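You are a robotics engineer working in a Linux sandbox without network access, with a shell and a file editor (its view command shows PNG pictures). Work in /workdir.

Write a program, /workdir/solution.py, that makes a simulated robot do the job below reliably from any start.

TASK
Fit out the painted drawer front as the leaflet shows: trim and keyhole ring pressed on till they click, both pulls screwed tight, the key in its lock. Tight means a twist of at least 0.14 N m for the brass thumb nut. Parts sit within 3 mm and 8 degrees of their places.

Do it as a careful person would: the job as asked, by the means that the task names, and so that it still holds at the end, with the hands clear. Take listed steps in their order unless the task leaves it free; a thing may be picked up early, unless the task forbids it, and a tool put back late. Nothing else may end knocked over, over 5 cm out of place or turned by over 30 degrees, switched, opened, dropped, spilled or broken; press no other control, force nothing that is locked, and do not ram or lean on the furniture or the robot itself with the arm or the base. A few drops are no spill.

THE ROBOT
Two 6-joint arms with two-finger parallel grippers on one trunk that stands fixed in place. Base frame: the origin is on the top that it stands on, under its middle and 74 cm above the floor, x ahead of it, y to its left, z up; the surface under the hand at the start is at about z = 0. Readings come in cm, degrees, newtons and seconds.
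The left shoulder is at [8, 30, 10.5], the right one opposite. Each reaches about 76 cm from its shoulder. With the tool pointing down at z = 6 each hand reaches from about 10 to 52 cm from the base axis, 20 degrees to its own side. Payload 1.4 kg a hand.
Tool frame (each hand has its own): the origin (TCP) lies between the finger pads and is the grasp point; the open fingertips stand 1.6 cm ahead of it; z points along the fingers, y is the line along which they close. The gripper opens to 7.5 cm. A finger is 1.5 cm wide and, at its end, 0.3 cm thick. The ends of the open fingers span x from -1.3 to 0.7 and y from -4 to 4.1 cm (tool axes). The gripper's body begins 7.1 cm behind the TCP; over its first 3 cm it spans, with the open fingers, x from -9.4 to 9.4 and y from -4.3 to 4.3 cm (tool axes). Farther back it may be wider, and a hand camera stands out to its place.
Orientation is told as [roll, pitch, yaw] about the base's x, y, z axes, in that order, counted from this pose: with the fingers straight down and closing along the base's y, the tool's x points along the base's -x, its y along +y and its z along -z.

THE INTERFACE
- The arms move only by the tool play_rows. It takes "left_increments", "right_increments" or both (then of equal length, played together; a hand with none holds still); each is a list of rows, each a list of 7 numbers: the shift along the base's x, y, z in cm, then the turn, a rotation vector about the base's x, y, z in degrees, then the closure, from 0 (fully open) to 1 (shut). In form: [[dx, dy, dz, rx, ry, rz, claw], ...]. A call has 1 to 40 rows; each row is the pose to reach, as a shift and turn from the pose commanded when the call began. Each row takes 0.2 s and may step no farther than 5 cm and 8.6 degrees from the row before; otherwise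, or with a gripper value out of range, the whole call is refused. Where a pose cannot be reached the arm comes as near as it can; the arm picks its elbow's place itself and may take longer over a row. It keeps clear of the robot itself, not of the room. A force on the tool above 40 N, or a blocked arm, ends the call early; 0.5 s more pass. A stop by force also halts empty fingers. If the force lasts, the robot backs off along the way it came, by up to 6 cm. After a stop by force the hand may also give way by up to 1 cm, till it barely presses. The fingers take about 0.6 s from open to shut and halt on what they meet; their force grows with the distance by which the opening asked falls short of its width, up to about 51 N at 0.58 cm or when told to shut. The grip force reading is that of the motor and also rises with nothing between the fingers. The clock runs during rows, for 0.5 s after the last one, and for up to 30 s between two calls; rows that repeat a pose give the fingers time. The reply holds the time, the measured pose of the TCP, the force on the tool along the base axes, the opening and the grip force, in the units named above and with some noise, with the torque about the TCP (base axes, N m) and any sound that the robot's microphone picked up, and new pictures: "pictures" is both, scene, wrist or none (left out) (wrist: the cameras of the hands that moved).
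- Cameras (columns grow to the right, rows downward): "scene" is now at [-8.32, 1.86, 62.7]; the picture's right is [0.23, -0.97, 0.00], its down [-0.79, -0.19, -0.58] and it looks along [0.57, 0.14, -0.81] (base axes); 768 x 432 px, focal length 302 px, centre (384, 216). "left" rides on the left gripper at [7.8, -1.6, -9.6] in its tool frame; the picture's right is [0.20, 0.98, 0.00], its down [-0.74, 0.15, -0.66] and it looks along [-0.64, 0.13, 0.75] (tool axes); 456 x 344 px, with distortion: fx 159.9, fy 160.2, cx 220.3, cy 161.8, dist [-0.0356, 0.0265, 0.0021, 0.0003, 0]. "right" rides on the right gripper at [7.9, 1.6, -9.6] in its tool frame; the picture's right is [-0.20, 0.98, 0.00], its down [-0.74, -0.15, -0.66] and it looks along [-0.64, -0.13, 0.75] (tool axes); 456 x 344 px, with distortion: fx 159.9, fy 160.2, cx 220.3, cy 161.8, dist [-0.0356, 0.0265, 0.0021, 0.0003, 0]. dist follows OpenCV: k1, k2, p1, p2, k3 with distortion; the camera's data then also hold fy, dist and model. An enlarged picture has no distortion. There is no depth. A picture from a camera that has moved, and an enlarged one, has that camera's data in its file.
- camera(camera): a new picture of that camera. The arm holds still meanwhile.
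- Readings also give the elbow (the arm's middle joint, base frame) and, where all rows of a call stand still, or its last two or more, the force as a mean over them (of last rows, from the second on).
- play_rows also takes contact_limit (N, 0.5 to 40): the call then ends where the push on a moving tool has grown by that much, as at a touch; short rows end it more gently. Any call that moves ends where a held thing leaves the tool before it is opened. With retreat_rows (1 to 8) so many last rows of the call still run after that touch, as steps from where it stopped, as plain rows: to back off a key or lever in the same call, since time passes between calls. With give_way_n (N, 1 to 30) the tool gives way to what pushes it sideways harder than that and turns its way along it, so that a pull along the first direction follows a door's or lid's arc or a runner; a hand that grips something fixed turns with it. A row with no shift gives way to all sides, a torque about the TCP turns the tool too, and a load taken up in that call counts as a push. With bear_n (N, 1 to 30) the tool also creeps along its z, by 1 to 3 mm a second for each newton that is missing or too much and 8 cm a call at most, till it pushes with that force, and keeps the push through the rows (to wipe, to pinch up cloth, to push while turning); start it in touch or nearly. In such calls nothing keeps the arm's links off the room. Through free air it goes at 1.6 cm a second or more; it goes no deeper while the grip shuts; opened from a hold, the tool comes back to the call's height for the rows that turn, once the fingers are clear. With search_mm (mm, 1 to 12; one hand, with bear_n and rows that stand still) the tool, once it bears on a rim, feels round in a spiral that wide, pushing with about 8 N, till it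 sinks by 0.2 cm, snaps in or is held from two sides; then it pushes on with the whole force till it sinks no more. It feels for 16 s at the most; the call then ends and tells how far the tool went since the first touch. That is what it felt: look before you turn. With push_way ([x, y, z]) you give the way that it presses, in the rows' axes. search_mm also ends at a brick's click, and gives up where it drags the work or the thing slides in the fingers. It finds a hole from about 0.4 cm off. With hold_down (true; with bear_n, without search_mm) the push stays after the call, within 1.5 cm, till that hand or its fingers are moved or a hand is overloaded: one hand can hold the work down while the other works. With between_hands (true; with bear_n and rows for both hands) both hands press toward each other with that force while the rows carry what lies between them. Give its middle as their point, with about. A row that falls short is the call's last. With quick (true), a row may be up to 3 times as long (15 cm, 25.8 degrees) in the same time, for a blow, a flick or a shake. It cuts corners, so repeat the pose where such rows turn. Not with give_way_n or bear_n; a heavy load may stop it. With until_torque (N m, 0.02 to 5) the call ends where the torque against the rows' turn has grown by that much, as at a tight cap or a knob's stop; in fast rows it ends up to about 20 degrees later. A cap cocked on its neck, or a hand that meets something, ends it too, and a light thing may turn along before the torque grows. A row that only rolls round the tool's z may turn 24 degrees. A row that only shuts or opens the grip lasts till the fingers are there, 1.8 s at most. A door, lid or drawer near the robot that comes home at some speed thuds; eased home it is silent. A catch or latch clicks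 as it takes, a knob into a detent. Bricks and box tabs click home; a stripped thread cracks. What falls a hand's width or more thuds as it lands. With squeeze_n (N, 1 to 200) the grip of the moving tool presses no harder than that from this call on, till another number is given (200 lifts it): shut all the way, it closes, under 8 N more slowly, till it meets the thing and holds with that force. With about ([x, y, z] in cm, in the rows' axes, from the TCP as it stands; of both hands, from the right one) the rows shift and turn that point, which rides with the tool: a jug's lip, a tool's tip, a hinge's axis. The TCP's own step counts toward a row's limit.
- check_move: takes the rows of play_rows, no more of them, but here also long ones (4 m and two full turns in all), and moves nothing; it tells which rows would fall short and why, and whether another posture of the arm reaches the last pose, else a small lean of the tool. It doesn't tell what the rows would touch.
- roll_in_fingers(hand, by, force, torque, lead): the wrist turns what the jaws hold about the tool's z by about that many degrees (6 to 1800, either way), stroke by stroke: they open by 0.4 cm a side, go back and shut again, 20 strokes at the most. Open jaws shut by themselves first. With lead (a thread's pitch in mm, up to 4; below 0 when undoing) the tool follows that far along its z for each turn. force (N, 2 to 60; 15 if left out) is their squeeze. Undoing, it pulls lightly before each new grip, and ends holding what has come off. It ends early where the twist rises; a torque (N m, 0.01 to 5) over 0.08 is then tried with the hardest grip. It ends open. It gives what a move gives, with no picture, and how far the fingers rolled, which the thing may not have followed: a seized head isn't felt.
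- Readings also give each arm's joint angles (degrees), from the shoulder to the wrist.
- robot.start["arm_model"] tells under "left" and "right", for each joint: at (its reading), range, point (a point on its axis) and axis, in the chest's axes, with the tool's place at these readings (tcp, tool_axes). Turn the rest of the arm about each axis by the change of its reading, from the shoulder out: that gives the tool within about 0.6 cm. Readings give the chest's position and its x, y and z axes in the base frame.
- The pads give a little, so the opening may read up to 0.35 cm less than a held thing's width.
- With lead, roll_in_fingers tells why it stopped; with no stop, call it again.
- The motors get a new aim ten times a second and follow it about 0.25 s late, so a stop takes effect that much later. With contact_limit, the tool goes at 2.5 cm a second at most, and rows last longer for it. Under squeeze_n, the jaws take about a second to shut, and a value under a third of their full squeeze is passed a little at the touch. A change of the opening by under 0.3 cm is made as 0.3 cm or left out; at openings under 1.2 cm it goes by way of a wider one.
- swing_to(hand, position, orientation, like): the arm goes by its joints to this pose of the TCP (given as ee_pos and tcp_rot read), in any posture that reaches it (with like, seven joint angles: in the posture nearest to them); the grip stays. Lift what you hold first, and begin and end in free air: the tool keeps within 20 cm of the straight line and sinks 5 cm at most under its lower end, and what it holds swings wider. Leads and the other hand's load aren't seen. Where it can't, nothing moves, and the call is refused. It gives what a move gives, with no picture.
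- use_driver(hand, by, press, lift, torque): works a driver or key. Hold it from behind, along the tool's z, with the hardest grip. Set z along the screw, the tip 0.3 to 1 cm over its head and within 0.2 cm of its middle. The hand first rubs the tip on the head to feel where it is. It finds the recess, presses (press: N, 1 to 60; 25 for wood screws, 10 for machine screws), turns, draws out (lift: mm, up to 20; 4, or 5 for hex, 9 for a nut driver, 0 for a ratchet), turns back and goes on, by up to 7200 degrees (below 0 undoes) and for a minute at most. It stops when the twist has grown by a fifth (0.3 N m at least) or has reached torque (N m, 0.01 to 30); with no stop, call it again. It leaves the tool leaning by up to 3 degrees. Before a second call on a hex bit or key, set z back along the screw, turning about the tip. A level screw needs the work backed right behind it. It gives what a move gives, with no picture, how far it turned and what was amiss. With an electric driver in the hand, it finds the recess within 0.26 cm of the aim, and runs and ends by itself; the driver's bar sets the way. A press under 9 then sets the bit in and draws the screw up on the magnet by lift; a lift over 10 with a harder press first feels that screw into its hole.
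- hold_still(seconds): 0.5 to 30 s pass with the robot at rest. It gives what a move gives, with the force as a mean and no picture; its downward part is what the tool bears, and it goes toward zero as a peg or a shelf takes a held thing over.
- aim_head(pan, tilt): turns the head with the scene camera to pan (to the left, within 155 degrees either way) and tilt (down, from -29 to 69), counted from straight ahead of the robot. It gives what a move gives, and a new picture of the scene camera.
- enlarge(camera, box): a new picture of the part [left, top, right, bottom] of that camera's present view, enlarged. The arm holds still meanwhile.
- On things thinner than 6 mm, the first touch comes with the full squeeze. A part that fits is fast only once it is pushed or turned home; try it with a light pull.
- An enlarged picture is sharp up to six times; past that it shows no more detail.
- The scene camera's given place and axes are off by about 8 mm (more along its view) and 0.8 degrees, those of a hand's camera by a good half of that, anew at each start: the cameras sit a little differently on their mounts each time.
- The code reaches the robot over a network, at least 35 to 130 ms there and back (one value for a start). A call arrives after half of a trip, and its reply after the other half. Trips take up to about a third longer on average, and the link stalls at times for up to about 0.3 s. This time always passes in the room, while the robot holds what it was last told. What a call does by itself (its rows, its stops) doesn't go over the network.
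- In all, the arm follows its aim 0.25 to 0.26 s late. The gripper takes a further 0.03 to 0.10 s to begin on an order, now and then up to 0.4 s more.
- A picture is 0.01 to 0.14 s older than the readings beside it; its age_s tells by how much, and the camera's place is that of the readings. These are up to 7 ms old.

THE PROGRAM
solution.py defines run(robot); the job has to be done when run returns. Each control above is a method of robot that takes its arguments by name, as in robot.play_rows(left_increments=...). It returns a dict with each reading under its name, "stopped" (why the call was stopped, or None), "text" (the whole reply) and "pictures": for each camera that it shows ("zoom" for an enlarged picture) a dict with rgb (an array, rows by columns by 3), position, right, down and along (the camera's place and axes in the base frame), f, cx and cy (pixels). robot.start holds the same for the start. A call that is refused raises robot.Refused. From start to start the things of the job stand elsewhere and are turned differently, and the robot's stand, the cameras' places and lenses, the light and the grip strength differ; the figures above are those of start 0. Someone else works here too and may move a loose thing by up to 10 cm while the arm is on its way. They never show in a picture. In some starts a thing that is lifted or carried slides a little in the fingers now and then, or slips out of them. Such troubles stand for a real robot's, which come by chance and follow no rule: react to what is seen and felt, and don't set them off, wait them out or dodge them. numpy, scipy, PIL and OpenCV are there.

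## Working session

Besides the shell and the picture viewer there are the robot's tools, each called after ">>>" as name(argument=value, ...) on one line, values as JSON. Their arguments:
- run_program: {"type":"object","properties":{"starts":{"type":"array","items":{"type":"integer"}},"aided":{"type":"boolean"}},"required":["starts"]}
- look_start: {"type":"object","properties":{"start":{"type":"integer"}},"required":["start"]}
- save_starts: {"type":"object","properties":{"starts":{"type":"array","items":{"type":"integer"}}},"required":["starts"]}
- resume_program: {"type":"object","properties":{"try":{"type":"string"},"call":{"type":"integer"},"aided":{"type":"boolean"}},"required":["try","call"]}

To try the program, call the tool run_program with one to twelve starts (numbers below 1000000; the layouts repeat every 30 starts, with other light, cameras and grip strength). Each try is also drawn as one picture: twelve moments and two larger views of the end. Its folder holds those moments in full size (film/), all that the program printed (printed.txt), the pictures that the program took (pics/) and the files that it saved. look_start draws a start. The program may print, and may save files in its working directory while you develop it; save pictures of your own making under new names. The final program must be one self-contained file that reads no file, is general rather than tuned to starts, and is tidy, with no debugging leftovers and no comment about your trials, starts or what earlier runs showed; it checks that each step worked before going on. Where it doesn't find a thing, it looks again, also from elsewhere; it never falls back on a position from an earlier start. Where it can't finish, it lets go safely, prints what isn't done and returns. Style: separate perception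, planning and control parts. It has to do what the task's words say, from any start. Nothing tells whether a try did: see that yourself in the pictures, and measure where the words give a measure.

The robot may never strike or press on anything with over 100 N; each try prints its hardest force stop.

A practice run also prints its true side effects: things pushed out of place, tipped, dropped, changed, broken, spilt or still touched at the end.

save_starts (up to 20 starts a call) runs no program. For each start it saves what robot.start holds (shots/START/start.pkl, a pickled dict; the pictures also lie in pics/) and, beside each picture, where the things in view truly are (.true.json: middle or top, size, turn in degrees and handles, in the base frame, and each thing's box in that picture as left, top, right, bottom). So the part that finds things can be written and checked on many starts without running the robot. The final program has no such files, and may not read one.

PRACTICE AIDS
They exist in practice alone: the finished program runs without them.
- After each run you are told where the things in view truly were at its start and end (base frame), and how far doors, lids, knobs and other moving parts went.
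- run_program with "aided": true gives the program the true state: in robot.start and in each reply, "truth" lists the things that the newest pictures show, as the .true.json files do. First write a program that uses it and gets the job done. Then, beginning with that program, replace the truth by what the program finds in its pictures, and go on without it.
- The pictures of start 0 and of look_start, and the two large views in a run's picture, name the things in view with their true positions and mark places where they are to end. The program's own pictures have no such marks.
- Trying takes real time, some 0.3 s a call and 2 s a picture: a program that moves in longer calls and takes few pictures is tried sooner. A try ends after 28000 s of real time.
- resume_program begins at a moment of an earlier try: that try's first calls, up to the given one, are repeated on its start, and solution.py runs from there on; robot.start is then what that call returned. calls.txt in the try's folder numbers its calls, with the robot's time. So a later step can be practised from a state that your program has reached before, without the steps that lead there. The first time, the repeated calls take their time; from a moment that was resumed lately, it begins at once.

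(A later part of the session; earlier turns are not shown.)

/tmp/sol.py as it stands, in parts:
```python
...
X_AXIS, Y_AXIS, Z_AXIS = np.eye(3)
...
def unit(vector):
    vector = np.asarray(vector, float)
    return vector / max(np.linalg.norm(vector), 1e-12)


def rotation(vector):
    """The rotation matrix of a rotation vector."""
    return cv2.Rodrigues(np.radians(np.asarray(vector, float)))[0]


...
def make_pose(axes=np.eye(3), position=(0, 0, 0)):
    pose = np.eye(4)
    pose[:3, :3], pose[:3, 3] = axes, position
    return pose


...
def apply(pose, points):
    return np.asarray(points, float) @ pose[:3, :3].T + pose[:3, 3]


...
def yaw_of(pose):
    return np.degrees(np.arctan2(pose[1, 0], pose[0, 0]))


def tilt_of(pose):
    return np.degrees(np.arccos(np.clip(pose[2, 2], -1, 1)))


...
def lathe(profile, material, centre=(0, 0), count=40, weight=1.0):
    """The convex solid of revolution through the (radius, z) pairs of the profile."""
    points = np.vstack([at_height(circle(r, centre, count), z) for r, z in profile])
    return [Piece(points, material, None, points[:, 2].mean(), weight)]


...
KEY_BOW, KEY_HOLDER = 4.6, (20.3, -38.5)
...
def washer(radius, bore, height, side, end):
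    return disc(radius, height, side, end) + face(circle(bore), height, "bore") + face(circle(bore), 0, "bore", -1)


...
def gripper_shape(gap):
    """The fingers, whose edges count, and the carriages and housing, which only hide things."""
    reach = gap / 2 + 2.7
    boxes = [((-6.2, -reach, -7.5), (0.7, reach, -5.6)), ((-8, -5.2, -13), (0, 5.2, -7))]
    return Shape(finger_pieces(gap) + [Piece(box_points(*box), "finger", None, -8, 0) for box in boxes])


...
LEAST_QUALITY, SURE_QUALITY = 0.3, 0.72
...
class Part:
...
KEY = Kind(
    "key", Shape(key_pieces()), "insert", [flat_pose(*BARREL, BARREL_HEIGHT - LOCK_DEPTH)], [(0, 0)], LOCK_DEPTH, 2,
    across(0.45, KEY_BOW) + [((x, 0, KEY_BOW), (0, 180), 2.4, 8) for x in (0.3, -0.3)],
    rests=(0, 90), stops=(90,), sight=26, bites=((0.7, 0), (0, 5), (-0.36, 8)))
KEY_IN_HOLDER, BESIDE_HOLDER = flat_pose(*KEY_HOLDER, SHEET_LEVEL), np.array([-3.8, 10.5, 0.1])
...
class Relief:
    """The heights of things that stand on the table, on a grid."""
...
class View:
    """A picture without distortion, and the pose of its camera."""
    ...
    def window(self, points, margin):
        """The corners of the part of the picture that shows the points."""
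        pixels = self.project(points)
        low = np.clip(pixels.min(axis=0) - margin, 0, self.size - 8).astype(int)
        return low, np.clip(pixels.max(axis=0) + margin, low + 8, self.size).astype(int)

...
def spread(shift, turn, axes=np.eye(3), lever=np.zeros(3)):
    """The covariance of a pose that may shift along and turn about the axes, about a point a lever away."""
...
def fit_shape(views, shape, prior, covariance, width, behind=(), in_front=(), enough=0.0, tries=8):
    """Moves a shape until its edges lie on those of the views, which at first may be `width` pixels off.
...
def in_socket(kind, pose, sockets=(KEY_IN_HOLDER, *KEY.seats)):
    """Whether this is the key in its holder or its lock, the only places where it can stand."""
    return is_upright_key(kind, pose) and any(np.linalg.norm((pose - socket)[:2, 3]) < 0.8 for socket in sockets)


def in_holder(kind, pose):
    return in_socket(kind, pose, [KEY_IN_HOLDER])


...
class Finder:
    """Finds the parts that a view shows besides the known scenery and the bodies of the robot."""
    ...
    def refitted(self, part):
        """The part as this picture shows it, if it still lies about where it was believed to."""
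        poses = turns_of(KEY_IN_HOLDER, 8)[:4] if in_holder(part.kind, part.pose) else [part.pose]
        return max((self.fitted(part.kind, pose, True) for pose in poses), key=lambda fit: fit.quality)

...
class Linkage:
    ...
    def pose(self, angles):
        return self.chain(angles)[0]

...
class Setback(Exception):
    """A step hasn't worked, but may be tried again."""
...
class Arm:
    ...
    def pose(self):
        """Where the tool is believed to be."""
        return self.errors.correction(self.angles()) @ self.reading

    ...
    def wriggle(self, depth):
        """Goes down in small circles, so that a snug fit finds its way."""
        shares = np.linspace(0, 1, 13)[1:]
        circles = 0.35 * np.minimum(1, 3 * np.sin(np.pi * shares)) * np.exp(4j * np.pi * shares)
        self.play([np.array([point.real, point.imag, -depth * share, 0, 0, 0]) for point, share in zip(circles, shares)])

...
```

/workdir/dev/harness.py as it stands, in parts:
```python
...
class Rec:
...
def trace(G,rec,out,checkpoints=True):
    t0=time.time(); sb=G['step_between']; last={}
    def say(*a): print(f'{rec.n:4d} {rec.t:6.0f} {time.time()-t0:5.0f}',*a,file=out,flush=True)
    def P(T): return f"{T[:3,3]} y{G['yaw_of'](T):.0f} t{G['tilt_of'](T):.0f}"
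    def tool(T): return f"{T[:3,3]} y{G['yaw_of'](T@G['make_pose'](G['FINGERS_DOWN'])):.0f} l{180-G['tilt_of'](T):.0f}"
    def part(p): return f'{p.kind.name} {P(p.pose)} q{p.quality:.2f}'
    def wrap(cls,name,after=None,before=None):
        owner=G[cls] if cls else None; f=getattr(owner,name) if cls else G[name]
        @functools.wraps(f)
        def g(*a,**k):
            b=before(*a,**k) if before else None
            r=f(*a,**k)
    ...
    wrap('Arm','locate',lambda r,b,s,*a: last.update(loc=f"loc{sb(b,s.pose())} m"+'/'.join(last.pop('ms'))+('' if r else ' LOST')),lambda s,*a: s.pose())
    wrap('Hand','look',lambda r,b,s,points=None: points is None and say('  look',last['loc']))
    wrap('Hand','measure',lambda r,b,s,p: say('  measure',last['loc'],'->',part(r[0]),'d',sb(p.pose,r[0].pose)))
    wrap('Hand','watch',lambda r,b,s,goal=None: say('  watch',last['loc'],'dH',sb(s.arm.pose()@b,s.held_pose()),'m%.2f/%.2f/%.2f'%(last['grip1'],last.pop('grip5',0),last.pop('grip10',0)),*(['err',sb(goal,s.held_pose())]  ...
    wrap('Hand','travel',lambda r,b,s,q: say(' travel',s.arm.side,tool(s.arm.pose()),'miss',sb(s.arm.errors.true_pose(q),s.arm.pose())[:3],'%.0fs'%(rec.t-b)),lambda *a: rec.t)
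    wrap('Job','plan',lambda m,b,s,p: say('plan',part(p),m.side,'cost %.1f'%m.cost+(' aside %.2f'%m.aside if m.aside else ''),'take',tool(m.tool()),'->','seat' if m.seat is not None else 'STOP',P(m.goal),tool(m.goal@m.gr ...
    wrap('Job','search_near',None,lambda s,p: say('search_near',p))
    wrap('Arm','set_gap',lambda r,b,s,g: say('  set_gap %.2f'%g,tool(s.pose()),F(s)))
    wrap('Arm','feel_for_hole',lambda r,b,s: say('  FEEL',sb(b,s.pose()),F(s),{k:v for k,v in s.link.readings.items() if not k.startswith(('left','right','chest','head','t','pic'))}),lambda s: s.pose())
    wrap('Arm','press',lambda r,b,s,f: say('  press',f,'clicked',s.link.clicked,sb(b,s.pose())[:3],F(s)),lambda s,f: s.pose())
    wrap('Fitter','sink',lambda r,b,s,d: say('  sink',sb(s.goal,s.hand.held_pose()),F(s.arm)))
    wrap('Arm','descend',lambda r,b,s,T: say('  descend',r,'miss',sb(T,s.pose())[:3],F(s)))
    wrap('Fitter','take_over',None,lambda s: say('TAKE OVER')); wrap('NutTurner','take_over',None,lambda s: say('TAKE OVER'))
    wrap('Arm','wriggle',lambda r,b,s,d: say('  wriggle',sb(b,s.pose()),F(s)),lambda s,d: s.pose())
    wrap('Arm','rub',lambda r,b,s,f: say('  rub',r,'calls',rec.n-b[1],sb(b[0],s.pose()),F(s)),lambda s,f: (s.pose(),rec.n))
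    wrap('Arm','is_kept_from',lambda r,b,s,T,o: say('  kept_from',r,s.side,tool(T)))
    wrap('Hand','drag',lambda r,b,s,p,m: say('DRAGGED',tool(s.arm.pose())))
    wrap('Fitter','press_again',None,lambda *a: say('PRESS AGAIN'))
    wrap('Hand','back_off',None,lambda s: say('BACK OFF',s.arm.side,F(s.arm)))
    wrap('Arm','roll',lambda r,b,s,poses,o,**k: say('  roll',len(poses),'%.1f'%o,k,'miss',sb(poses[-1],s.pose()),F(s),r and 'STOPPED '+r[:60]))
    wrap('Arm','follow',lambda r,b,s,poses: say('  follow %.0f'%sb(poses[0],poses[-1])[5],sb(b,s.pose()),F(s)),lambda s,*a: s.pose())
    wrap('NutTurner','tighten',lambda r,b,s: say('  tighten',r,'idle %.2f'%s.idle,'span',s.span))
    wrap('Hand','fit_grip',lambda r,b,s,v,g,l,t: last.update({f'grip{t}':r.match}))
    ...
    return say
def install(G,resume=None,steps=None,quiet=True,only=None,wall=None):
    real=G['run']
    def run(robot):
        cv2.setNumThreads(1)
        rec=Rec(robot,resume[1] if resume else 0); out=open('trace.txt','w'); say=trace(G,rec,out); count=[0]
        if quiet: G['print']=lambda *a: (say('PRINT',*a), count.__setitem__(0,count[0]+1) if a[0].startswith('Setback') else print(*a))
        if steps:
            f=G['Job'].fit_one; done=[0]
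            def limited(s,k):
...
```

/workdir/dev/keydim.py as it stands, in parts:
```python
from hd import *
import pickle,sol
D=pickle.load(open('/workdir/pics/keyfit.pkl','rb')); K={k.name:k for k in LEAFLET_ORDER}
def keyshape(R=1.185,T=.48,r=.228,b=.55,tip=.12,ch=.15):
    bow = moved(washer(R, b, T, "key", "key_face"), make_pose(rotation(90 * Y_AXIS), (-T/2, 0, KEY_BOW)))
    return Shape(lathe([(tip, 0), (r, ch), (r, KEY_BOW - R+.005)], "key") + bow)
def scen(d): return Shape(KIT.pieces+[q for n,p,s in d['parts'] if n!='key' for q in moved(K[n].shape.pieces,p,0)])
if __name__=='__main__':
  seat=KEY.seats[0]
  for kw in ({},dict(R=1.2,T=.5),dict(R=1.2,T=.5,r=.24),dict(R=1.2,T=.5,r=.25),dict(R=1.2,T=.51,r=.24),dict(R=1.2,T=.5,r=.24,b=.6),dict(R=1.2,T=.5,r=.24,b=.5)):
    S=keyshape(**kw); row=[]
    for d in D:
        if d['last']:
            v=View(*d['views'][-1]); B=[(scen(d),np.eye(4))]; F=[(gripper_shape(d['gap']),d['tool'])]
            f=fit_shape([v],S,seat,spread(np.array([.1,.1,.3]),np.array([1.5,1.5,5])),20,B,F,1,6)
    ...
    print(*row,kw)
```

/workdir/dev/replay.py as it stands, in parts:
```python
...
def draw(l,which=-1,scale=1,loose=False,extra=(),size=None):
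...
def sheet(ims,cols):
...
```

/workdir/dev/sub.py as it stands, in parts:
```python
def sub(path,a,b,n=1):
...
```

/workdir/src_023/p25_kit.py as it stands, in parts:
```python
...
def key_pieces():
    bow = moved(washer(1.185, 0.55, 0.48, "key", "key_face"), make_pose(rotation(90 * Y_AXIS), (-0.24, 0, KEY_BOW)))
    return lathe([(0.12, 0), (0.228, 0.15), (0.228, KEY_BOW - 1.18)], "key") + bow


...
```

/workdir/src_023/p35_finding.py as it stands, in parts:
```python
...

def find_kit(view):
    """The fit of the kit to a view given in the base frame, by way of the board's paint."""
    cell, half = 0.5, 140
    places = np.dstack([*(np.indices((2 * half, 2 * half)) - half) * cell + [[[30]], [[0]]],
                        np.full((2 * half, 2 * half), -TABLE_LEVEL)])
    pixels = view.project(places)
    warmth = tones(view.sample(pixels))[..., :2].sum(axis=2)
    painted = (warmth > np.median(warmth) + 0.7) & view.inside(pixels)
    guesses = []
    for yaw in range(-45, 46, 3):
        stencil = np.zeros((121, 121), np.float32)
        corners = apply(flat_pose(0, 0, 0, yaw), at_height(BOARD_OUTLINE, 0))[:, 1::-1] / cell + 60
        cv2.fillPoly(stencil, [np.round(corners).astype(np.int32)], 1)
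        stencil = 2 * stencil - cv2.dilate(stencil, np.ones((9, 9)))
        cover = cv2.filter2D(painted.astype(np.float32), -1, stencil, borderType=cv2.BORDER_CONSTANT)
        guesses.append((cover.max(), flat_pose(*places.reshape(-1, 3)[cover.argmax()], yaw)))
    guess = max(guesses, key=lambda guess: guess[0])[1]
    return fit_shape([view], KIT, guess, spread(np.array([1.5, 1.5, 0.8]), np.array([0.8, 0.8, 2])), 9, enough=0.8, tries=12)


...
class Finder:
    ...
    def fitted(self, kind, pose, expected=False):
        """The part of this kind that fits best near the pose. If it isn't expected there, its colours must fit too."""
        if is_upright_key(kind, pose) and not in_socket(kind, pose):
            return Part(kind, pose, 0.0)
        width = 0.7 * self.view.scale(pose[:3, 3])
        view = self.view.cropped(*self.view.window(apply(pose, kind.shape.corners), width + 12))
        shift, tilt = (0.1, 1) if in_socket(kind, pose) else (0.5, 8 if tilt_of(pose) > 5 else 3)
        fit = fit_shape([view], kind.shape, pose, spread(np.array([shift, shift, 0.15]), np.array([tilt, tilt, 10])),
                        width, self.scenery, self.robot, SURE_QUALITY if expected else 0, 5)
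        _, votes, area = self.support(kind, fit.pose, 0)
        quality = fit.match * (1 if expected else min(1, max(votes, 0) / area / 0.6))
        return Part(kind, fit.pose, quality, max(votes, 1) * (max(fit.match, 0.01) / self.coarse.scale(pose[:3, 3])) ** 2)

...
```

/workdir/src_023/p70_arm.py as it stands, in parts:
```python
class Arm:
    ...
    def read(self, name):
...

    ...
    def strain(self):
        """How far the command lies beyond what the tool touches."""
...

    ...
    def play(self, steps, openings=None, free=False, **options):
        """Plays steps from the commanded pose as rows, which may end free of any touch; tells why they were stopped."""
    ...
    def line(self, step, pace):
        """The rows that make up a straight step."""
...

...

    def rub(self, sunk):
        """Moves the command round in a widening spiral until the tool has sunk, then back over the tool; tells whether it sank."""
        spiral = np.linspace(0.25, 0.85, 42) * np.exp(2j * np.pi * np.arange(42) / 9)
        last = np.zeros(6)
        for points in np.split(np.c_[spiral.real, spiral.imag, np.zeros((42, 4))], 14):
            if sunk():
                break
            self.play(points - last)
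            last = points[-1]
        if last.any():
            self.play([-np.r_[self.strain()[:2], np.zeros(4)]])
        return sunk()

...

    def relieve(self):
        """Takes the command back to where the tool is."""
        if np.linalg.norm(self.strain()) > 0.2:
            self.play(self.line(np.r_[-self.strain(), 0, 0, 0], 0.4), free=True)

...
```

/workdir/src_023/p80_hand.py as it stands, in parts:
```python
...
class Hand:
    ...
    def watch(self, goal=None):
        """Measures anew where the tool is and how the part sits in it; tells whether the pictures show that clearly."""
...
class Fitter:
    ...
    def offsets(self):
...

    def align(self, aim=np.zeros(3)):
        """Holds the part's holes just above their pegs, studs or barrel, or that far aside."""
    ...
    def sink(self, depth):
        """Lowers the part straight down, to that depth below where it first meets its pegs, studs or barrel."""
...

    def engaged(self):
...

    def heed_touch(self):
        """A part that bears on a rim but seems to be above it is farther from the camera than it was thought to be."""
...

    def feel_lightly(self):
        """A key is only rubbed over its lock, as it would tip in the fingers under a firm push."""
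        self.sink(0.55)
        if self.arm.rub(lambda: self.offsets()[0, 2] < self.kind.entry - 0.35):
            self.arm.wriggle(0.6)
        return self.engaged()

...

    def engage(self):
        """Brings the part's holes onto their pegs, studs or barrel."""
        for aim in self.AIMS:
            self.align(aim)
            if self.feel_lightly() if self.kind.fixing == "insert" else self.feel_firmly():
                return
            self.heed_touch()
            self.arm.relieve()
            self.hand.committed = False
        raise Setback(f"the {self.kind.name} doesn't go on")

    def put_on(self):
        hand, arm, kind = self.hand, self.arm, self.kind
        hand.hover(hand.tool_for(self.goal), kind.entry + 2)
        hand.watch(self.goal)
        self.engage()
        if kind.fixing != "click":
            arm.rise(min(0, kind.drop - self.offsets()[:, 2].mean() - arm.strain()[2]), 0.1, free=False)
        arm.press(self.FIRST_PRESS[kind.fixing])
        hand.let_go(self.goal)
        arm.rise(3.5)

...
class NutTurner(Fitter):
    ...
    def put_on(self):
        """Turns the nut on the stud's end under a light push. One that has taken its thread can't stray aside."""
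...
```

```bash
cd /workdir && cat src/p60_planning.py
```

```text
# ======================================================================================
# Planning: clearance, routes and grasps
# ======================================================================================

def finger_samples():
    """Points on the faces of the finger on the +y side, with the jaws shut."""
    sections = np.array([FINGER_TIP, FINGER_WAIST, FINGER_ROOT])
    sections[0, :, 2] = FINGERTIP
    sections = np.vstack([np.linspace(sections[0], sections[1], 8), np.linspace(sections[1], sections[2], 4)[1:]])
    return np.vstack([np.linspace(section[:2], section[2:], 5).reshape(-1, 3) for section in sections])


def housing_samples():
    """Points on the gripper's carriages, its motors and its camera."""
    def grid(*ranges):
        return np.array(list(itertools.product(*(np.linspace(*r) for r in ranges))))
    motors = np.vstack([at_height(circle(3.2, (-4.4, 0), 8), z) for z in (-11, -15, -19)])
    return np.vstack([grid((-8, 0.7, 5), (-5.5, 5.5, 7), (-7, -7, 1)), grid((2, 9.4, 5), (-3, 3, 4), (-11, -8.2, 2)), motors])


FINGER_SAMPLES, HOUSING_SAMPLES = finger_samples(), housing_samples()
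PAD, CAMERA_PLACE = np.array([-0.05, 0, FINGERTIP - 0.4]), np.array([7.9, 0, -9.0])
LEAVING_PLAY = 0.8


def both_fingers(gap):
    finger = FINGER_SAMPLES + [0, gap / 2, 0]
    return np.vstack([finger, finger * [1, -1, 1]])


def tool_axes(yaw, lean=0.0):
    """The fingers turned about z from straight down, and leaning about the line along which they close."""
    return rotation(yaw * Z_AXIS) @ rotation(lean * Y_AXIS) @ FINGERS_DOWN


def distance_to_segment(points, start, end):
    run = end - start
    share = np.clip(((points - start) * run).sum(axis=-1) / (run * run).sum(axis=-1), 0, 1)
    return np.linalg.norm(points - start - share[..., None] * run, axis=-1)


def shortfall(room, wanted, scale):
    return np.clip((wanted - room) / scale, 0, 1)


class Workspace:
    """Where one arm can hold its gripper, given the rest of the robot and the things on the table.

    The rest of the robot is a list of limbs (start, end, radius); caution is the price of each centimetre nearer to it.
    """
    HOVER, AMPLE_ROOM = 3.0, 7.0

    def __init__(self, errors, others, relief, clutter, caution):
        self.errors, self.linkage, self.others = errors, errors.linkage, others
        self.relief, self.clutter, self.caution = relief, clutter, caution

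    def room_to_robot(self, poses, angles):
        points = carry_points(poses, np.vstack([HOUSING_SAMPLES[::2], both_fingers(4)[::40]]))
        shoulders, elbows = (joint[..., None, :] for joint in self.linkage.upper_arms(angles))
        limbs = [(shoulders, elbows, LIMB_RADIUS), self.linkage.limbs(self.linkage.rest)[0], *self.others]
        return np.min([distance_to_segment(points, start, end).min(axis=-1) - radius for start, end, radius in limbs], axis=0)

    def costs(self, poses, gap):
        """How ill each pose suits the tool with that opening; infinite where it can't be taken."""
        costs = np.full(len(poses), np.inf)
        upright = np.flatnonzero((np.abs(poses[:, 2, 1]) < 0.52) & (poses[:, 2, 2] < -0.55))
        angles = self.errors.angles_for(poses[upright])
        above = self.errors.angles_for(raised(poses[upright], self.HOVER))
        slack = np.minimum(self.linkage.slack(angles), self.linkage.slack(above) + 2)
        reachable = np.flatnonzero(slack > 0)
        for some in np.array_split(reachable, len(reachable) // 500 + 1):
            costs[upright[some]] = self.prices(poses[upright[some]], angles[some], gap) + shortfall(slack[some], 6, 6)
        return costs

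    def prices(self, poses, angles, gap):
        fingers, housing = carry_points(poses, both_fingers(gap)), carry_points(poses, HOUSING_SAMPLES)
        finger_room, housing_room = self.relief.clearance(fingers), self.relief.clearance(housing, 1.05)
        robot_room = self.room_to_robot(poses, angles)
        lean = np.degrees(np.arccos(np.clip(-poses[:, 2, 2], -1, 1)))
        prices = (15 * shortfall(finger_room, 0.1, 0.1) + 30 * shortfall(finger_room, 0, 0.6)
                  + 3 * shortfall(self.relief.clearance(fingers, 0.15), 0.1, 0.1)
                  + shortfall(self.relief.clearance(fingers, 0.45), 0.1, 0.3)
                  + 10 * shortfall(housing_room, 1.2, 0.8) + 10 * shortfall(robot_room, 2.5, 2)
                  + self.caution * np.maximum(self.AMPLE_ROOM - robot_room, 0)
                  + 8 * shortfall(self.clutter.clearance(housing, 1.05), 1.5, 3)
                  + (lean / 20) ** 2 + 20 * np.abs(poses[:, 2, 1]) + 0.3 * (angles[:, 5] / 100) ** 2)
        return np.where((housing_room > 0) & (robot_room > 0), prices, np.inf)

    def vantage(self, places, aim, yaws):
        """The cost and the pose of the best way to have one of the places at the point `aim` of the tool's frame."""
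        axes = [tool_axes(yaw, lean) for yaw in yaws for lean in range(-40, 41, 10)]
        poses = np.array([make_pose(turn, place - turn @ aim) for place in places for turn in axes])
        costs = self.costs(poses, OPEN_GAP) + np.repeat(0.1 * np.arange(len(places)), len(axes))
        return costs.min(), poses[costs.argmin()]

    def stroke(self, tool, centre):
        """The first pose and the angle of the longest clockwise turn that the tool can make about an upright axis."""
        poses = np.array([turned_about(tool, centre, -turn) for turn in range(0, 720, 6)])
        angles = self.errors.angles_for(poses)
        free = (self.linkage.slack(angles) > 0) & (self.room_to_robot(poses, angles) > 2)
        longest = max(np.split(poses, np.flatnonzero(~free)), key=len)
        return longest[min(1, len(longest) - 1)], 6 * max(len(longest) - 2, 0)

    def lifted(self, angles, level):
        """The angles with the tool raised to the level, leaning outward as far as its reach demands."""
        pose = self.errors.true_pose(angles)
        if pose[2, 3] >= level:
            return angles
        hinge = self.linkage.chain(angles)[2][1]
        poses = np.array([nudged(pose, np.r_[0, 0, level - pose[2, 3], -lean * hinge]) for lean in range(0, 45, 3)])
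        options = self.errors.angles_for(poses)
        slack = self.linkage.slack(options)
        if slack.max() < -2:
            return angles - [0, 1.2 * (level - pose[2, 3]), 0, 0, 0, 0]
        return options[np.argmax(np.minimum(slack, 0))]

    def route(self, start, goal, load):
        """Sets of angles that lead up, across and down to the goal; the load is points that ride with the tool."""
        options = []
        for level in (-2, 2, 4, 6, 8, 10, 13, 16, 20):
            nodes = [self.lifted(start, level), self.lifted(goal, level)]
            poses = np.array([self.errors.true_pose(angles) for angles in np.linspace(*nodes, 24)])
            points = carry_points(poses, np.vstack([HOUSING_SAMPLES, load]))
            rooms = self.clutter.clearance(points, 1.05)
            wanted = min(1.5, rooms[0], rooms[-1])
            options.append((max(0, 1.5 - self.relief.clearance(points, 1.5).min()) + 0.3 * (wanted - min(wanted, rooms.min())), nodes))
            if options[-1][0] == 0:
                break
        return min(options, key=lambda option: option[0])[1] + [goal]


@dataclass
class Move:
    """One carry: a hand takes a part that lies at the source, with the grasp, and brings it to the goal."""
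    side: str
    source: np.ndarray
    grasp: np.ndarray    # the tool's pose in the part's frame
    aside: float         # the open fingers come down this far off it, to keep clear of what is beside the part
    width: float         # none for a drag with the shut fingers
    goal: np.ndarray
    seat: np.ndarray     # None where the goal is only a stop for a new grasp
    cost: float

    def tool(self):
        return self.source @ self.grasp @ flat_pose(0, self.aside, 0)

    def resembles(self, other):
        step = step_between(self.tool(), other.tool())
        return self.side == other.side and np.linalg.norm(step[:3]) < 1.2 and np.linalg.norm(step[3:]) < 17


def grasps_of(kind):
    """The tool's poses in the part's frame, the part's width between the fingers in each, and what each costs."""
    leans = np.arange(-172.5, 181, 7.5) if len(kind.rests) > 1 else np.arange(-45, 46, 7.5)
    grasps = []
    for point, yaws, width, cost in kind.pinches:
        for yaw, lean in itertools.product(yaws, leans):
            axes = tool_axes(yaw, lean)
            pose = make_pose(axes, point - axes @ PAD)
            if abs(lean) <= 45:
                pose = raised(pose, max(0, kind.floor - apply(pose, FINGER_SAMPLES)[:, 2].min()))
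            hiding = 8 * shortfall(np.degrees(np.arccos(unit(apply(pose, CAMERA_PLACE))[2])), kind.sight, 10)
            grasps += [(pose @ flat_pose(0, 0, bite), width, cost + price + hiding) for bite, price in kind.bites]
    return map(np.array, zip(*grasps))


def toppled(kind, pose):
    """How a part comes to rest that is let go in this pose: a round one falls flat if it leans only a little."""
    if abs(pose[2, 2]) < np.cos(np.radians(kind.rights + 1)):
        return pose
    flat = make_pose(turn_onto(pose[:3, 2], np.sign(pose[2, 2]) * Z_AXIS) @ pose[:3, :3], pose[:3, 3])
    lowest = [apply(either, kind.shape.points)[:, 2].min() for either in (pose, flat)]
    return raised(flat, lowest[0] - lowest[1] - 0.1)


def pinched(grip, grasp):
    """The part's pose in the tool's frame, once the closing fingers have centred it and squared it up."""
    squared = make_pose(turn_onto(grip[:3, :3] @ grasp[:3, 1], Y_AXIS), PAD) @ shifted(grip, -PAD)
    return shifted(squared, -Y_AXIS * (squared @ grasp)[1, 3])


class MovePlanner:
    """Plans how a part gets to a seat: in one carry or, where no grasp suits both ends, by way of stops."""
    STOP_COST, DIRECT_ENOUGH = 7.0, 9.0

    def __init__(self, kind, seats, spaces):
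        self.kind, self.spaces, self.relief = kind, spaces, next(iter(spaces.values())).relief
        self.grasps, self.widths, self.grasp_costs = grasps_of(kind)
        self.seats = [seat for seat in seats for _ in range(kind.symmetry)]
        self.goals = np.vstack([turns_of(seat, kind.symmetry) for seat in seats])
        self.seating = self.table(raised(self.goals, kind.drop), LEAVING_PLAY)
        if kind.fixing == "screw":
            self.seating += np.where(self.grasps[:, 2, 2] < -0.999, 0, np.inf)
            for table, space in zip(self.seating, spaces.values()):
                spans = np.array([space.stroke(seat @ make_pose(FINGERS_DOWN, 2 * Z_AXIS), seat[:3, 3])[1] for seat in seats])
                table += np.repeat(np.where(spans > 90, 1000 / (spans + 1) - 4, np.inf), kind.symmetry)[:, None]
        unavoidable = (self.seating + self.grasp_costs).min(axis=(0, 2)).reshape(len(seats), -1).min(axis=1)
        self.seating -= np.repeat(np.nan_to_num(unavoidable, posinf=0), kind.symmetry)[:, None]

    def table(self, poses, play, aside=0.0):
        """The cost for each arm of holding the part in each of the poses with each grasp."""
        costs = np.empty((len(self.spaces), len(poses), len(self.grasps)))
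        for width in np.unique(self.widths):
            some = self.widths == width
            tools = (poses[:, None] @ self.grasps[some] @ flat_pose(0, aside, 0)).reshape(-1, 4, 4)
            for table, space in zip(costs, self.spaces.values()):
                table[:, some] = space.costs(tools, width + play).reshape(len(poses), -1)
        return costs

    def taking(self, pose, aside=0.0):
        return self.table(turns_of(pose, self.kind.spins), self.kind.play, aside) + self.grasp_costs + 3 * bool(aside)

    def spots(self):
        """Free places in easy reach of the one arm, of the other and of both."""
        spaces = list(self.spaces.values())
        spots = self.relief.flat_spots(min(self.kind.shape.radius, 2) + 1.8)
        spots = spots[spaces[0].clutter.height(spots, 6.0) == TABLE_LEVEL] if len(spots) else spots
        reaches = np.array([np.linalg.norm(spots[:, :2] - space.linkage.points[0, :2], axis=1) for space in spaces])
        chosen = []
        for misfit in (*np.abs(reaches - 33), *[reaches.max(axis=0) + np.maximum(36 - reaches.min(axis=0), 0)] * 2):
            apart = [spot for spot in spots[np.argsort(misfit)] if all(np.linalg.norm(spot - other) > 7 for other in chosen)]
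            chosen += apart[:1]
        return chosen

    def lying(self, spot, yaw, tilt):
        axes, shape = rotation(yaw * Z_AXIS) @ rotation(tilt * Y_AXIS), self.kind.shape
        middle = axes @ (shape.low + shape.high) / 2
        return make_pose(axes, spot - [middle[0], middle[1], (shape.points @ axes[2]).min() - 0.1])

    def ways_to_stop(self):
        """Poses in which the part may come to rest, each with the poses in which to let it go."""
        kind, yaws = self.kind, range(0, 360, 30)
        for spot, tilt in itertools.product(self.spots(), kind.stops):
            if tilt % 180 == 0 and kind.spins > 1:
                tilts = tilt + np.arange(-kind.rights, kind.rights + 1, 7.5)
                yield self.lying(spot, 0, tilt), np.array([self.lying(spot, *turn) for turn in itertools.product(yaws, tilts)])
            else:
                for pose in (self.lying(spot, yaw, tilt) for yaw in yaws):
                    if np.ptp(self.relief.height(apply(pose, kind.shape.skin), 0.6)) < 0.05:
                        yield pose, turns_of(pose, min(kind.symmetry, 2))

    def stopping(self):
        """Poses in which to let go on the way, and for each arm and grasp the cost of that and of all that follows."""
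        stops = list(self.ways_to_stop())
        if not stops:
            return self.goals[:0], self.seating[:, :0]
        taking = np.array([self.taking(rest).min(axis=1) for rest, _ in stops])
        releases = np.vstack([poses for _, poses in stops])
        stop_of = np.repeat(np.arange(len(stops)), [len(poses) for _, poses in stops])
        topples = np.radians([abs(tilt_of(pose) - tilt_of(rest)) for rest, poses in stops for pose in poses])
        leaving = self.table(releases, LEAVING_PLAY) + self.STOP_COST + topples[:, None]
        onward = self.seating.min(axis=1)
        for _ in range(3):
            costs = leaving + (taking + onward).min(axis=(1, 2))[stop_of, None]
            onward = np.minimum(onward, costs.min(axis=1))
        return releases, costs

    def detours(self, pose, others):
        """For each goal, how much longer the ways of this part and of the others of its kind then become."""
        ways = np.linalg.norm(np.array([pose, *others])[:, None, :3, 3] - self.goals[::self.kind.symmetry, :3, 3], axis=2)
        rests = [np.delete(ways[1:], seat, axis=1) for seat in range(ways.shape[1])]
        totals = ways[0] + [rest[linear_sum_assignment(rest)].sum() for rest in rests]
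        return np.repeat(totals - totals.min(), self.kind.symmetry)

    def best(self, pose, others, hands):
        """The first carry of the best way from this pose.

        `others` are the poses of the other loose parts of the kind; `hands` tells by side where the tools are now.
        """
        spun, asides = turns_of(pose, self.kind.spins), [0.0]
        taking = self.taking(pose)
        if taking.min() > self.DIRECT_ENOUGH / 3:
            asides += [s * (self.kind.play / 2 - 0.22) for s in SIGNS]
            taking = np.hstack([taking, *(self.taking(pose, aside) for aside in asides[1:])])
        sources = np.tile(spun, (len(asides), 1, 1))
        for costs, side in zip(taking, self.spaces):
            changes = sources[:, None] @ self.grasps - hands[side]
            ways = np.linalg.norm(changes[..., :2, 3], axis=2)
            costs += 0.25 * np.linalg.norm(changes[..., :3, :3], axis=(2, 3)) + 0.02 * ways + 0.4 * np.minimum(ways, 2.5)
        swing = np.linalg.norm((self.goals - pose)[:, :3, 1], axis=1) * max(self.kind.shape.radius - 5, 0)
        goals, leaving = self.goals, self.seating + (0.5 * swing + 0.08 * self.detours(pose, others))[:, None]
        if (taking.min(axis=1) + leaving.min(axis=1)).min() > self.DIRECT_ENOUGH:
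            goals, leaving = np.vstack([goals, self.stopping[0]]), np.hstack([leaving, self.stopping[1]])
        totals = taking.min(axis=1) + leaving.min(axis=1)
        arm, grasp = np.unravel_index(totals.argmin(), totals.shape)
        source, goal = taking[arm, :, grasp].argmin(), leaving[arm, :, grasp].argmin()
        return Move(list(self.spaces)[arm], sources[source], self.grasps[grasp], asides[source // len(spun)], self.widths[grasp],
                    goals[goal], self.seats[goal] if goal < len(self.seats) else None, totals.min())

    def is_blocked(self, move):
        """Whether the fingers would come down on something else than their places beside the part."""
        return np.isinf(move.cost) or self.relief.clearance(apply(move.tool(), both_fingers(move.width + self.kind.play))) < -0.35

    def drag(self, pose):
        """The best way to draw a part to where it is easier to take, with the shut fingers on its leading end; or none."""
        skin = apply(pose, self.kind.shape.skin)
        ways = [way for length in (4, 9, 14) for way in at_height(circle(length, count=24), 0)
                if np.ptp(self.relief.height(skin + np.linspace(0.1, 1, 15)[:, None, None] * way)) < 0.1]
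        if not ways:
            return None
        way = min(ways, key=lambda way: self.taking(shifted(pose, way)).min() + 0.1 * np.linalg.norm(way))
        leading = max((apply(pose, pinch[0]) for pinch in self.kind.pinches), key=way.dot)
        top = np.r_[leading[:2], skin[:, 2].max()]
        turns = itertools.starmap(tool_axes, itertools.product(range(0, 360, 15), range(-30, 31, 10)))
        tools = np.array([make_pose(axes, top - FINGERTIP * axes[:, 2]) for axes in turns])
        costs = np.array([space.costs(tools, 0) + space.costs(shifted(tools, way), 0) for space in self.spaces.values()])
        arm, tool = np.unravel_index(costs.argmin(), costs.shape)
        return Move(list(self.spaces)[arm], pose, inverse(pose) @ tools[tool], 0, 0, shifted(pose, way), None, costs.min())
```

```bash
cd /workdir && cat dev/sub.py dev/build.py; sed -n '150,200p' dev/harness.py; grep -h -B3 -A3 FEEL runs/020_start*/trace.txt | grep -c FEEL; for d in runs/020_start*; do awk '/=====/{k=$5" "$6} /FEEL/{print k}' $d/trace.txt; done | sort | uniq -c
```

```text
def sub(path,a,b,n=1):
    if not path.startswith(('src','dev','/')):
        import glob; path=glob.glob(f'/workdir/src/{path}*.py')[0]
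    s=open(path).read(); assert s.count(a)>=1,(path,a)
    if n==1: assert s.count(a)==1,(path,a,s.count(a))
    open(path,'w').write(s.replace(a,b))
import glob,sys,types
def source(upto='p99'):
    return ''.join(open(f).read() for f in sorted(glob.glob('/workdir/src/p*.py')) if f.split('/')[-1][:3]<=upto)
def load(upto='p99'):
    import os
    path='/tmp/sol.py'; open(path,'w').write(source(upto))
    m=types.ModuleType('sol'); m.__file__=path; sys.modules['sol']=m
    exec(compile(source(upto),path,'exec'),m.__dict__); return m
if __name__=='__main__':
    # no argument: the clean program; otherwise the arguments of harness.install, e.g. "steps=3" or "resume=('020_start1',412)" or ""
    tail=f"\n\nimport sys\nsys.path.insert(0,'/workdir/dev')\nimport harness\nharness.install(globals(),{sys.argv[1]})\n" if len(sys.argv)>1 else ''
    open('/workdir/solution.py','w').write(source()+tail)
            def some(job):
                left=''; job.take_stock()
                for c in only[start]:
                    now[0]=c
                    try: job.fit_one(K[c])
                    except G['Unfinished'] as e: say('UNFINISHED',e); left+=c
                job.withdraw(); print('left:',left)
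            G['Job'].run=some
        try:
            if resume: thaw(G,f'/workdir/runs/{resume[0]}/job_{resume[1]}.pkl',rec).run()
            else: real(rec)
        except Done: say('CUT OFF'); print('cut off')
        except Exception:
            say(traceback.format_exc()); print(traceback.format_exc()[-500:])
        print('setbacks',count[0],'t %.0f'%rec.t,'calls',rec.n,'cpu %.0f rss %.0f'%(time.process_time(),resource.getrusage(0).ru_maxrss/1e3))
    G['run']=run
class Done(BaseException): pass
class Replay:
    """Answers the program's calls from a recorded try."""
    class Refused(Exception): pass
    def __init__(s,folder,n=0,until=10**9):
        s.folder=folder; L=read_log(folder); s.start=L[0][3]; s.log={e[0]:e for e in L}; s.n=n; s.t=0; s.until=until
    def __getattr__(s,name):
        def g(**k):
            s.n+=1
            if s.n>s.until or s.n not in s.log: raise Done
            _,n,k0,o=s.log[s.n]
            if n!=name: print('diverged',s.n,n,name); raise Done
            if 'refused' in o: raise s.Refused(o['refused'])
            o=dict(o,text=''); s.t=o.get('t',s.t)
            o['pictures']={c:dict(p,rgb=cv2.imread(picture_files(s.folder)[s.n])[...,::-1].copy()) for c,p in o['pictures'].items()}
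            return o
        return g
66
     11 back plate
     17 key cpu
     10 keyhole ring
     28 rosette cpu
```

```bash
cd /workdir && python3 - <<'EOF'
import sys; sys.path.insert(0,'dev')
from sub import sub
sub('p25','''washer(1.185, 0.55, 0.48, "key", "key_face"), make_pose(rotation(90 * Y_AXIS), (-0.24, 0, KEY_BOW)))
    return lathe([(0.12, 0), (0.228, 0.15), (0.228, KEY_BOW - 1.18)], "key") + bow''',
'''washer(1.2, 0.55, 0.5, "key", "key_face"), make_pose(rotation(90 * Y_AXIS), (-0.25, 0, KEY_BOW)))
    return lathe([(0.12, 0), (0.23, 0.15), (0.23, KEY_BOW - 1.19)], "key") + bow''')
s=open('src/p70_arm.py').read()
a=s.index('    def rub(self, sunk):'); b=s.index('    def relieve(self):')
s=s[:a]+'''    def rub(self, offset, reach):
        """Drags what bears on a rim to and fro until it sinks; offset() tells how far it is from the hole's mouth.

        The command leads the tool by as much as friction calls for.
        """
        lead, heading = 0.4, np.arctan2(*-offset()[1::-1])
        for stroke, radius in enumerate(np.linspace(0.4, 1, 12) * reach):
            if offset()[2] < -0.25:
                break
            target = radius * np.array([np.cos(heading + 2.7 * stroke), np.sin(heading + 2.7 * stroke)])
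            way = target - offset()[:2]
            self.play(self.line(np.r_[way + lead * unit(way) - self.strain()[:2], np.zeros(4)], 0.12))
            lead += np.clip((target - offset()[:2]) @ unit(way), -0.2, 0.2)
        if stroke:
            self.play([-np.r_[self.strain()[:2], np.zeros(4)]])

'''+s[b:]
open('src/p70_arm.py','w').write(s)
sub('p35','''        shift, tilt = (0.1, 1) if in_socket(kind, pose) else (0.5, 8 if tilt_of(pose) > 5 else 3)
        fit = fit_shape([view], kind.shape, pose, spread(np.array([shift, shift, 0.15]), np.array([tilt, tilt, 10])),
                        width, self.scenery, self.robot, SURE_QUALITY if expected else 0, 5)''',
'''        shift, tilt = (0.03, 1) if in_socket(kind, pose) else (0.5, 8 if tilt_of(pose) > 5 else 3)
        doubt = spread(np.array([shift, shift, 0.02 if in_holder(kind, pose) else 0.15]), np.array([tilt, tilt, 10]))
        fit = fit_shape([view], kind.shape, pose, doubt, width, self.scenery, self.robot, SURE_QUALITY if expected else 0, 5)''')
EOF
cat > dev/t.py <<'EOF'
from keydim import *
seat=KEY.seats[0]
# holder fits, then in-hand fits with priors of different firmness
byname={}
for d in D: byname.setdefault(d['name'],[]).append(d)
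want={('023_10',136),('023_12',323),('023_0',89),('023_2',100),('023_3',106),('023_10',150),('023_12',337),('023_0',112),('023_2',114),('023_3',132),('023_9',51),('023_15',119)}
for name,ds in byname.items():
    pre=[d for d in ds if not d['held'] and not d['last']]; d=pre[-1]
    sc=scen(d); f=Finder(View(*d['views'][-1]),sc,Relief(sc.pieces),[(gripper_shape(d['gap']),d['tool'])])
    p=f.refitted(Part(KEY,KEY_IN_HOLDER)); old=[q for n,q,s in d['parts'] if n=='key'][0]
    d=ds[-1]; sc=scen(d); f=Finder(View(*d['views'][-1]),sc,Relief(sc.pieces),[(gripper_shape(d['gap']),d['tool'])])
    q=f.refitted(Part(KEY,seat))
    print(name,'holder',(p.pose-KEY_IN_HOLDER)[:3,3].round(2),'t%.1f y%.0f q%.2f'%(tilt_of(p.pose),yaw_of(p.pose),p.quality),'lock',(q.pose-seat)[:3,3].round(2),'t%.1f y%.0f q%.2f'%(tilt_of(q.pose),yaw_of(q.pose),q.quality))
EOF
cd dev; python3 t.py
```

```text
023_10 holder [-0.01  0.    0.01] t0.2 y-0 q0.70 lock [-0.02  0.01  0.03] t0.9 y0 q0.84
023_12 holder [-0.02  0.    0.  ] t0.5 y-0 q0.64 lock [-0.    0.    0.08] t0.7 y-2 q0.68
023_0 holder [-0.03  0.01  0.  ] t0.7 y-1 q0.62 lock [-0.03 -0.    0.1 ] t3.0 y1 q0.96
023_2 holder [-0.03  0.    0.  ] t0.7 y-1 q0.62 lock [-0.06 -0.01  0.06] t4.7 y1 q0.95
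023_3 holder [-0.01  0.    0.  ] t0.3 y0 q0.77 lock [-0.01 -0.01  0.04] t0.3 y0 q0.89
023_9 holder [-0.01 -0.    0.01] t0.2 y-0 q0.64 lock [-0.   -0.02 -0.03] t1.8 y1 q0.75
023_15 holder [ 0.01  0.02 -0.01] t2.5 y-2 q0.47 lock [-0.03 -0.01 -0.07] t1.4 y0 q0.73
```

```bash
cd /workdir/dev && cat > t.py <<'EOF'
from keydim import *
from replay import draw,sheet
byname={}
for d in D: byname.setdefault(d['name'],[]).append(d)
ims=[]
for name in ('023_15','023_0','023_12'):
    ds=byname[name]; pre=[d for d in ds if not d['held'] and not d['last']]; d=pre[-1]
    sc=scen(d); v=View(*d['views'][-1]); f=Finder(v,sc,Relief(sc.pieces),[(gripper_shape(d['gap']),d['tool'])])
    p=f.refitted(Part(KEY,KEY_IN_HOLDER))
    l=dict(views=[v],scenery=sc,held=None,gap=d['gap'],tool=d['tool'],n=d['n'])
    im=draw(l,-1,3,extra=[(KEY.shape,p.pose)]); lo,hi=v.window(apply(p.pose,KEY.shape.skin),24); c=(lo+hi)//2; r=int(max(hi-lo)//2)
    I=cv2.copyMakeBorder(im,3*r,3*r,3*r,3*r,cv2.BORDER_CONSTANT); I=I[3*c[1]:3*(c[1]+2*r),3*c[0]+3*r//2:3*(c[0]+2*r)-3*r//2]
    ims.append(cv2.resize(I,(400,800),interpolation=cv2.INTER_AREA))
    for sh in (.1,.3):
        g=fit_shape([v],KEY.shape,KEY_IN_HOLDER,spread(np.array([sh,sh,sh]),np.array([1,1,10])),14,f.scenery,f.robot,1,8); print(name,sh,(g.pose-KEY_IN_HOLDER)[:3,3].round(2),'t%.1f y%.0f q%.2f'%(tilt_of(g.pose),yaw_of(g.pose),g.match))
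sheet(ims,3)
EOF
python3 t.py
```

```text
023_15 0.1 [-0.    0.04  0.1 ] t0.5 y-0 q0.61
023_15 0.3 [0.01 0.1  0.16] t0.5 y-0 q0.60
023_0 0.1 [-0.11  0.03  0.03] t1.3 y-1 q0.55
023_0 0.3 [-0.03  0.06  0.06] t0.7 y-1 q0.62
023_12 0.1 [-0.02  0.    0.02] t0.6 y-0 q0.63
023_12 0.3 [-0.02  0.01  0.03] t0.6 y-0 q0.63
```

View /workdir/pics/o.png

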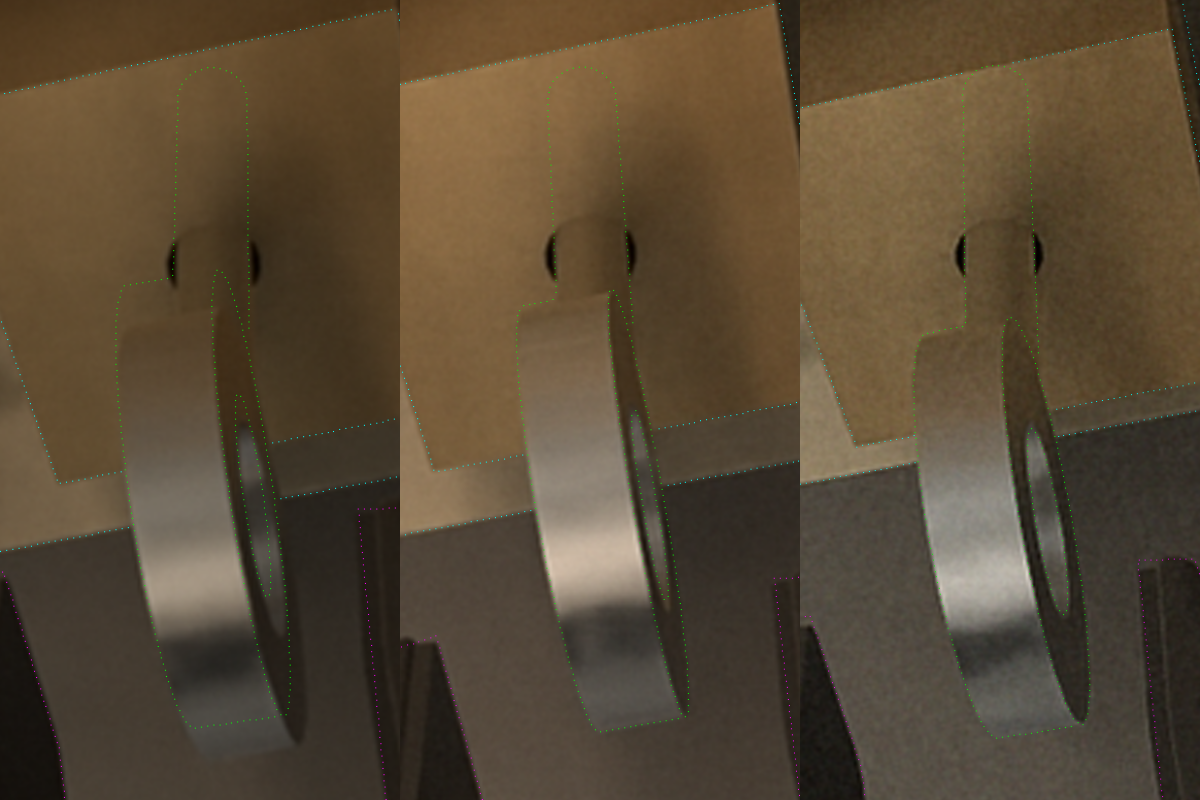

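```bash
cd /workdir && python3 - <<'EOF'
import sys; sys.path.insert(0,'dev')
from sub import sub
sub('p35','''        shift, tilt = (0.03, 1) if in_socket(kind, pose) else (0.5, 8 if tilt_of(pose) > 5 else 3)
        doubt = spread(np.array([shift, shift, 0.02 if in_holder(kind, pose) else 0.15]), np.array([tilt, tilt, 10]))
        fit = fit_shape([view], kind.shape, pose, doubt, width, self.scenery, self.robot, SURE_QUALITY if expected else 0, 5)''',
'''        fit = fit_shape([view], kind.shape, pose, leeway(kind, pose), width, self.scenery, self.robot,
                        SURE_QUALITY if expected else 0, 5)''')
sub('p35','''def find_kit(view):''','''def leeway(kind, pose):
    """The covariance of the pose of a part that is believed to rest so."""
    if in_socket(kind, pose):
        shift, rise, tilt = (0.03, 0.02, 0.2) if in_holder(kind, pose) else (0.03, 0.15, 1)
    else:
        shift, rise, tilt = 0.5, 0.15, 8 if tilt_of(pose) > 5 else 3
    return spread(np.array([shift, shift, rise]), np.array([tilt, tilt, 10]))


def find_kit(view):''')
EOF
cat > dev/t.py <<'EOF'
from keydim import *
byname={}
for d in D: byname.setdefault(d['name'],[]).append(d)
for name,ds in byname.items():
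    row=[]
    for d in [d for d in ds if not d['held'] and not d['last']]:
        sc=scen(d); f=Finder(View(*d['views'][-1]),sc,Relief(sc.pieces),[(gripper_shape(d['gap']),d['tool'])])
        p=f.refitted(Part(KEY,KEY_IN_HOLDER))
        row+=[(p.pose-KEY_IN_HOLDER)[:3,3].round(2),'t%.1f y%.0f q%.2f'%(tilt_of(p.pose),yaw_of(p.pose),p.quality)]
    print(name,*row)
EOF
cd dev; python3 t.py
```

```text
023_10 [-0.02  0.03 -0.01] t0.4 y-1 q0.66 [-0.01 -0.    0.01] t0.1 y-0 q0.71
023_12 [-0.02  0.03 -0.01] t0.3 y-0 q0.65 [-0.02  0.01 -0.  ] t0.3 y-0 q0.64
023_0 [0. 0. 0.] t0.0 y-1 q0.56 [ 0.02  0.02 -0.  ] t0.1 y-0 q0.95 [-0.02  0.02 -0.01] t0.3 y-1 q0.52
023_2 [0. 0. 0.] t0.0 y-0 q0.66 [-0.01  0.02 -0.01] t0.3 y-0 q0.69 [-0.02  0.02 -0.01] t0.4 y-1 q0.62
023_3 [0. 0. 0.] t0.0 y-0 q0.62 [0.   0.02 0.01] t0.2 y0 q0.76 [-0.    0.01  0.01] t0.2 y0 q0.77
023_9 [0. 0. 0.] t0.0 y-1 q0.69 [-0.01 -0.    0.01] t0.0 y-0 q0.66 [-0.01 -0.01  0.01] t0.0 y-0 q0.64
023_15 [-0.01  0.02  0.  ] t0.2 y-0 q0.62 [-0.01 -0.    0.01] t0.2 y-0 q0.61
```

```bash
cd /workdir && python3 - <<'EOF'
import sys; sys.path.insert(0,'dev')
from sub import sub
sub('dev/harness.py','def install(G,resume=None,steps=None,quiet=True,only=None,wall=None):','def install(G,resume=None,steps=None,quiet=True,only=None,wall=None,extra=None):')
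sub('dev/harness.py','''        t0=time.time()
        if wall:''','''        t0=time.time()
        if extra: __import__(extra).patch(G,say)
        if wall:''')
sub('dev/harness.py','''    wrap('Arm','feel_for_hole',lambda r,b,s: say('  FEEL',sb(b,s.pose()),F(s),{k:v for k,v in s.link.readings.items() if not k.startswith(('left','right','chest','head','t','pic'))}),lambda s: s.pose())
''','')
sub('dev/harness.py','''lambda r,b,s,f: say('  rub',r,'calls',rec.n-b[1],sb(b[0],s.pose()),F(s)),lambda s,f: (s.pose(),rec.n))''','''lambda r,b,s,f,*a: rec.n>b[1] and say('  rub',f(),'calls',rec.n-b[1],sb(b[0],s.pose()),F(s)),lambda s,*a: (s.pose(),rec.n))''')
s=open('src/p80_hand.py').read()
a=s.index('    def feel_lightly(self):'); b=s.index('    def put_on(self):')
s=s[:a]+'''    def engage(self):
        """Brings the part's holes onto their pegs, studs or barrel."""
        for aim in self.AIMS:
            self.align(aim)
            self.sink(0.6)
            self.arm.rub(lambda: self.offsets().mean(axis=0) - self.kind.entry * Z_AXIS, 0.25)
            self.arm.wriggle(0.6)
            if self.engaged():
                return
            self.heed_touch()
            self.arm.relieve()
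            self.hand.committed = False
        raise Setback(f"the {self.kind.name} doesn't go on")

'''+s[b:]
open('src/p80_hand.py','w').write(s)
EOF
cat > dev/exp_rub.py <<'EOF'
import numpy as np
def patch(G,say):
    F=G['Fitter']; real=F.engage; Z=G['Z_AXIS']
    def engage(s):
        key=s.kind is G['KEY']; arm=s.arm; hand=s.hand
        for trial in range(8):
            if arm.link.clicked: return
            r=(0.3 if key else 0.13)*(1 if trial<6 else 1.5); a=2.4*trial; aim=r*np.array([np.cos(a),np.sin(a),0])
            depth=(0.55,0.95)[trial%2]; reach=0.4 if key else 0.22
            s.align(aim); s.sink(depth); path=[]; o0=s.offsets()[0]
            first=lambda: (arm.pose()@hand.first_grip)[:3,3]-s.goal[:3,3]
            f0=first(); level=max(o0[2],s.kind.entry-0.1)
            def offset():
                o=s.offsets()[0]-aim-level*Z
                if not path or np.any(path[-1]!=o): path.append(o)
                return o
            n=arm.link.robot.n; arm.rub(offset,reach); offset(); n=arm.link.robot.n-n
            g=hand.grip; hand.watch(s.goal)
            say('TRIAL',s.kind.name[:4],'d',depth,'aim',aim[:2],'touch',o0,'first',f0,'strokes',n,'end',s.offsets()[0],'first',first(),'IN' if s.offsets()[0,2]<s.kind.entry-.25 else 'OUT','slip',G['step_between'](g,hand.grip)[3:].round(0))
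            say('PATH',*['%d,%d,%d'%tuple(np.round(100*p)) for p in path])
            if arm.link.clicked: return
            arm.relieve(); arm.rise(s.kind.entry+.6-s.offsets()[0,2],.2); hand.committed=False
        real(s)
    F.engage=engage
EOF
python3 dev/build.py "only={s:'gK' for s in range(30)},wall=1800,extra='exp_rub'" && python3 -c "import solution"
```

```text
(no output)
```

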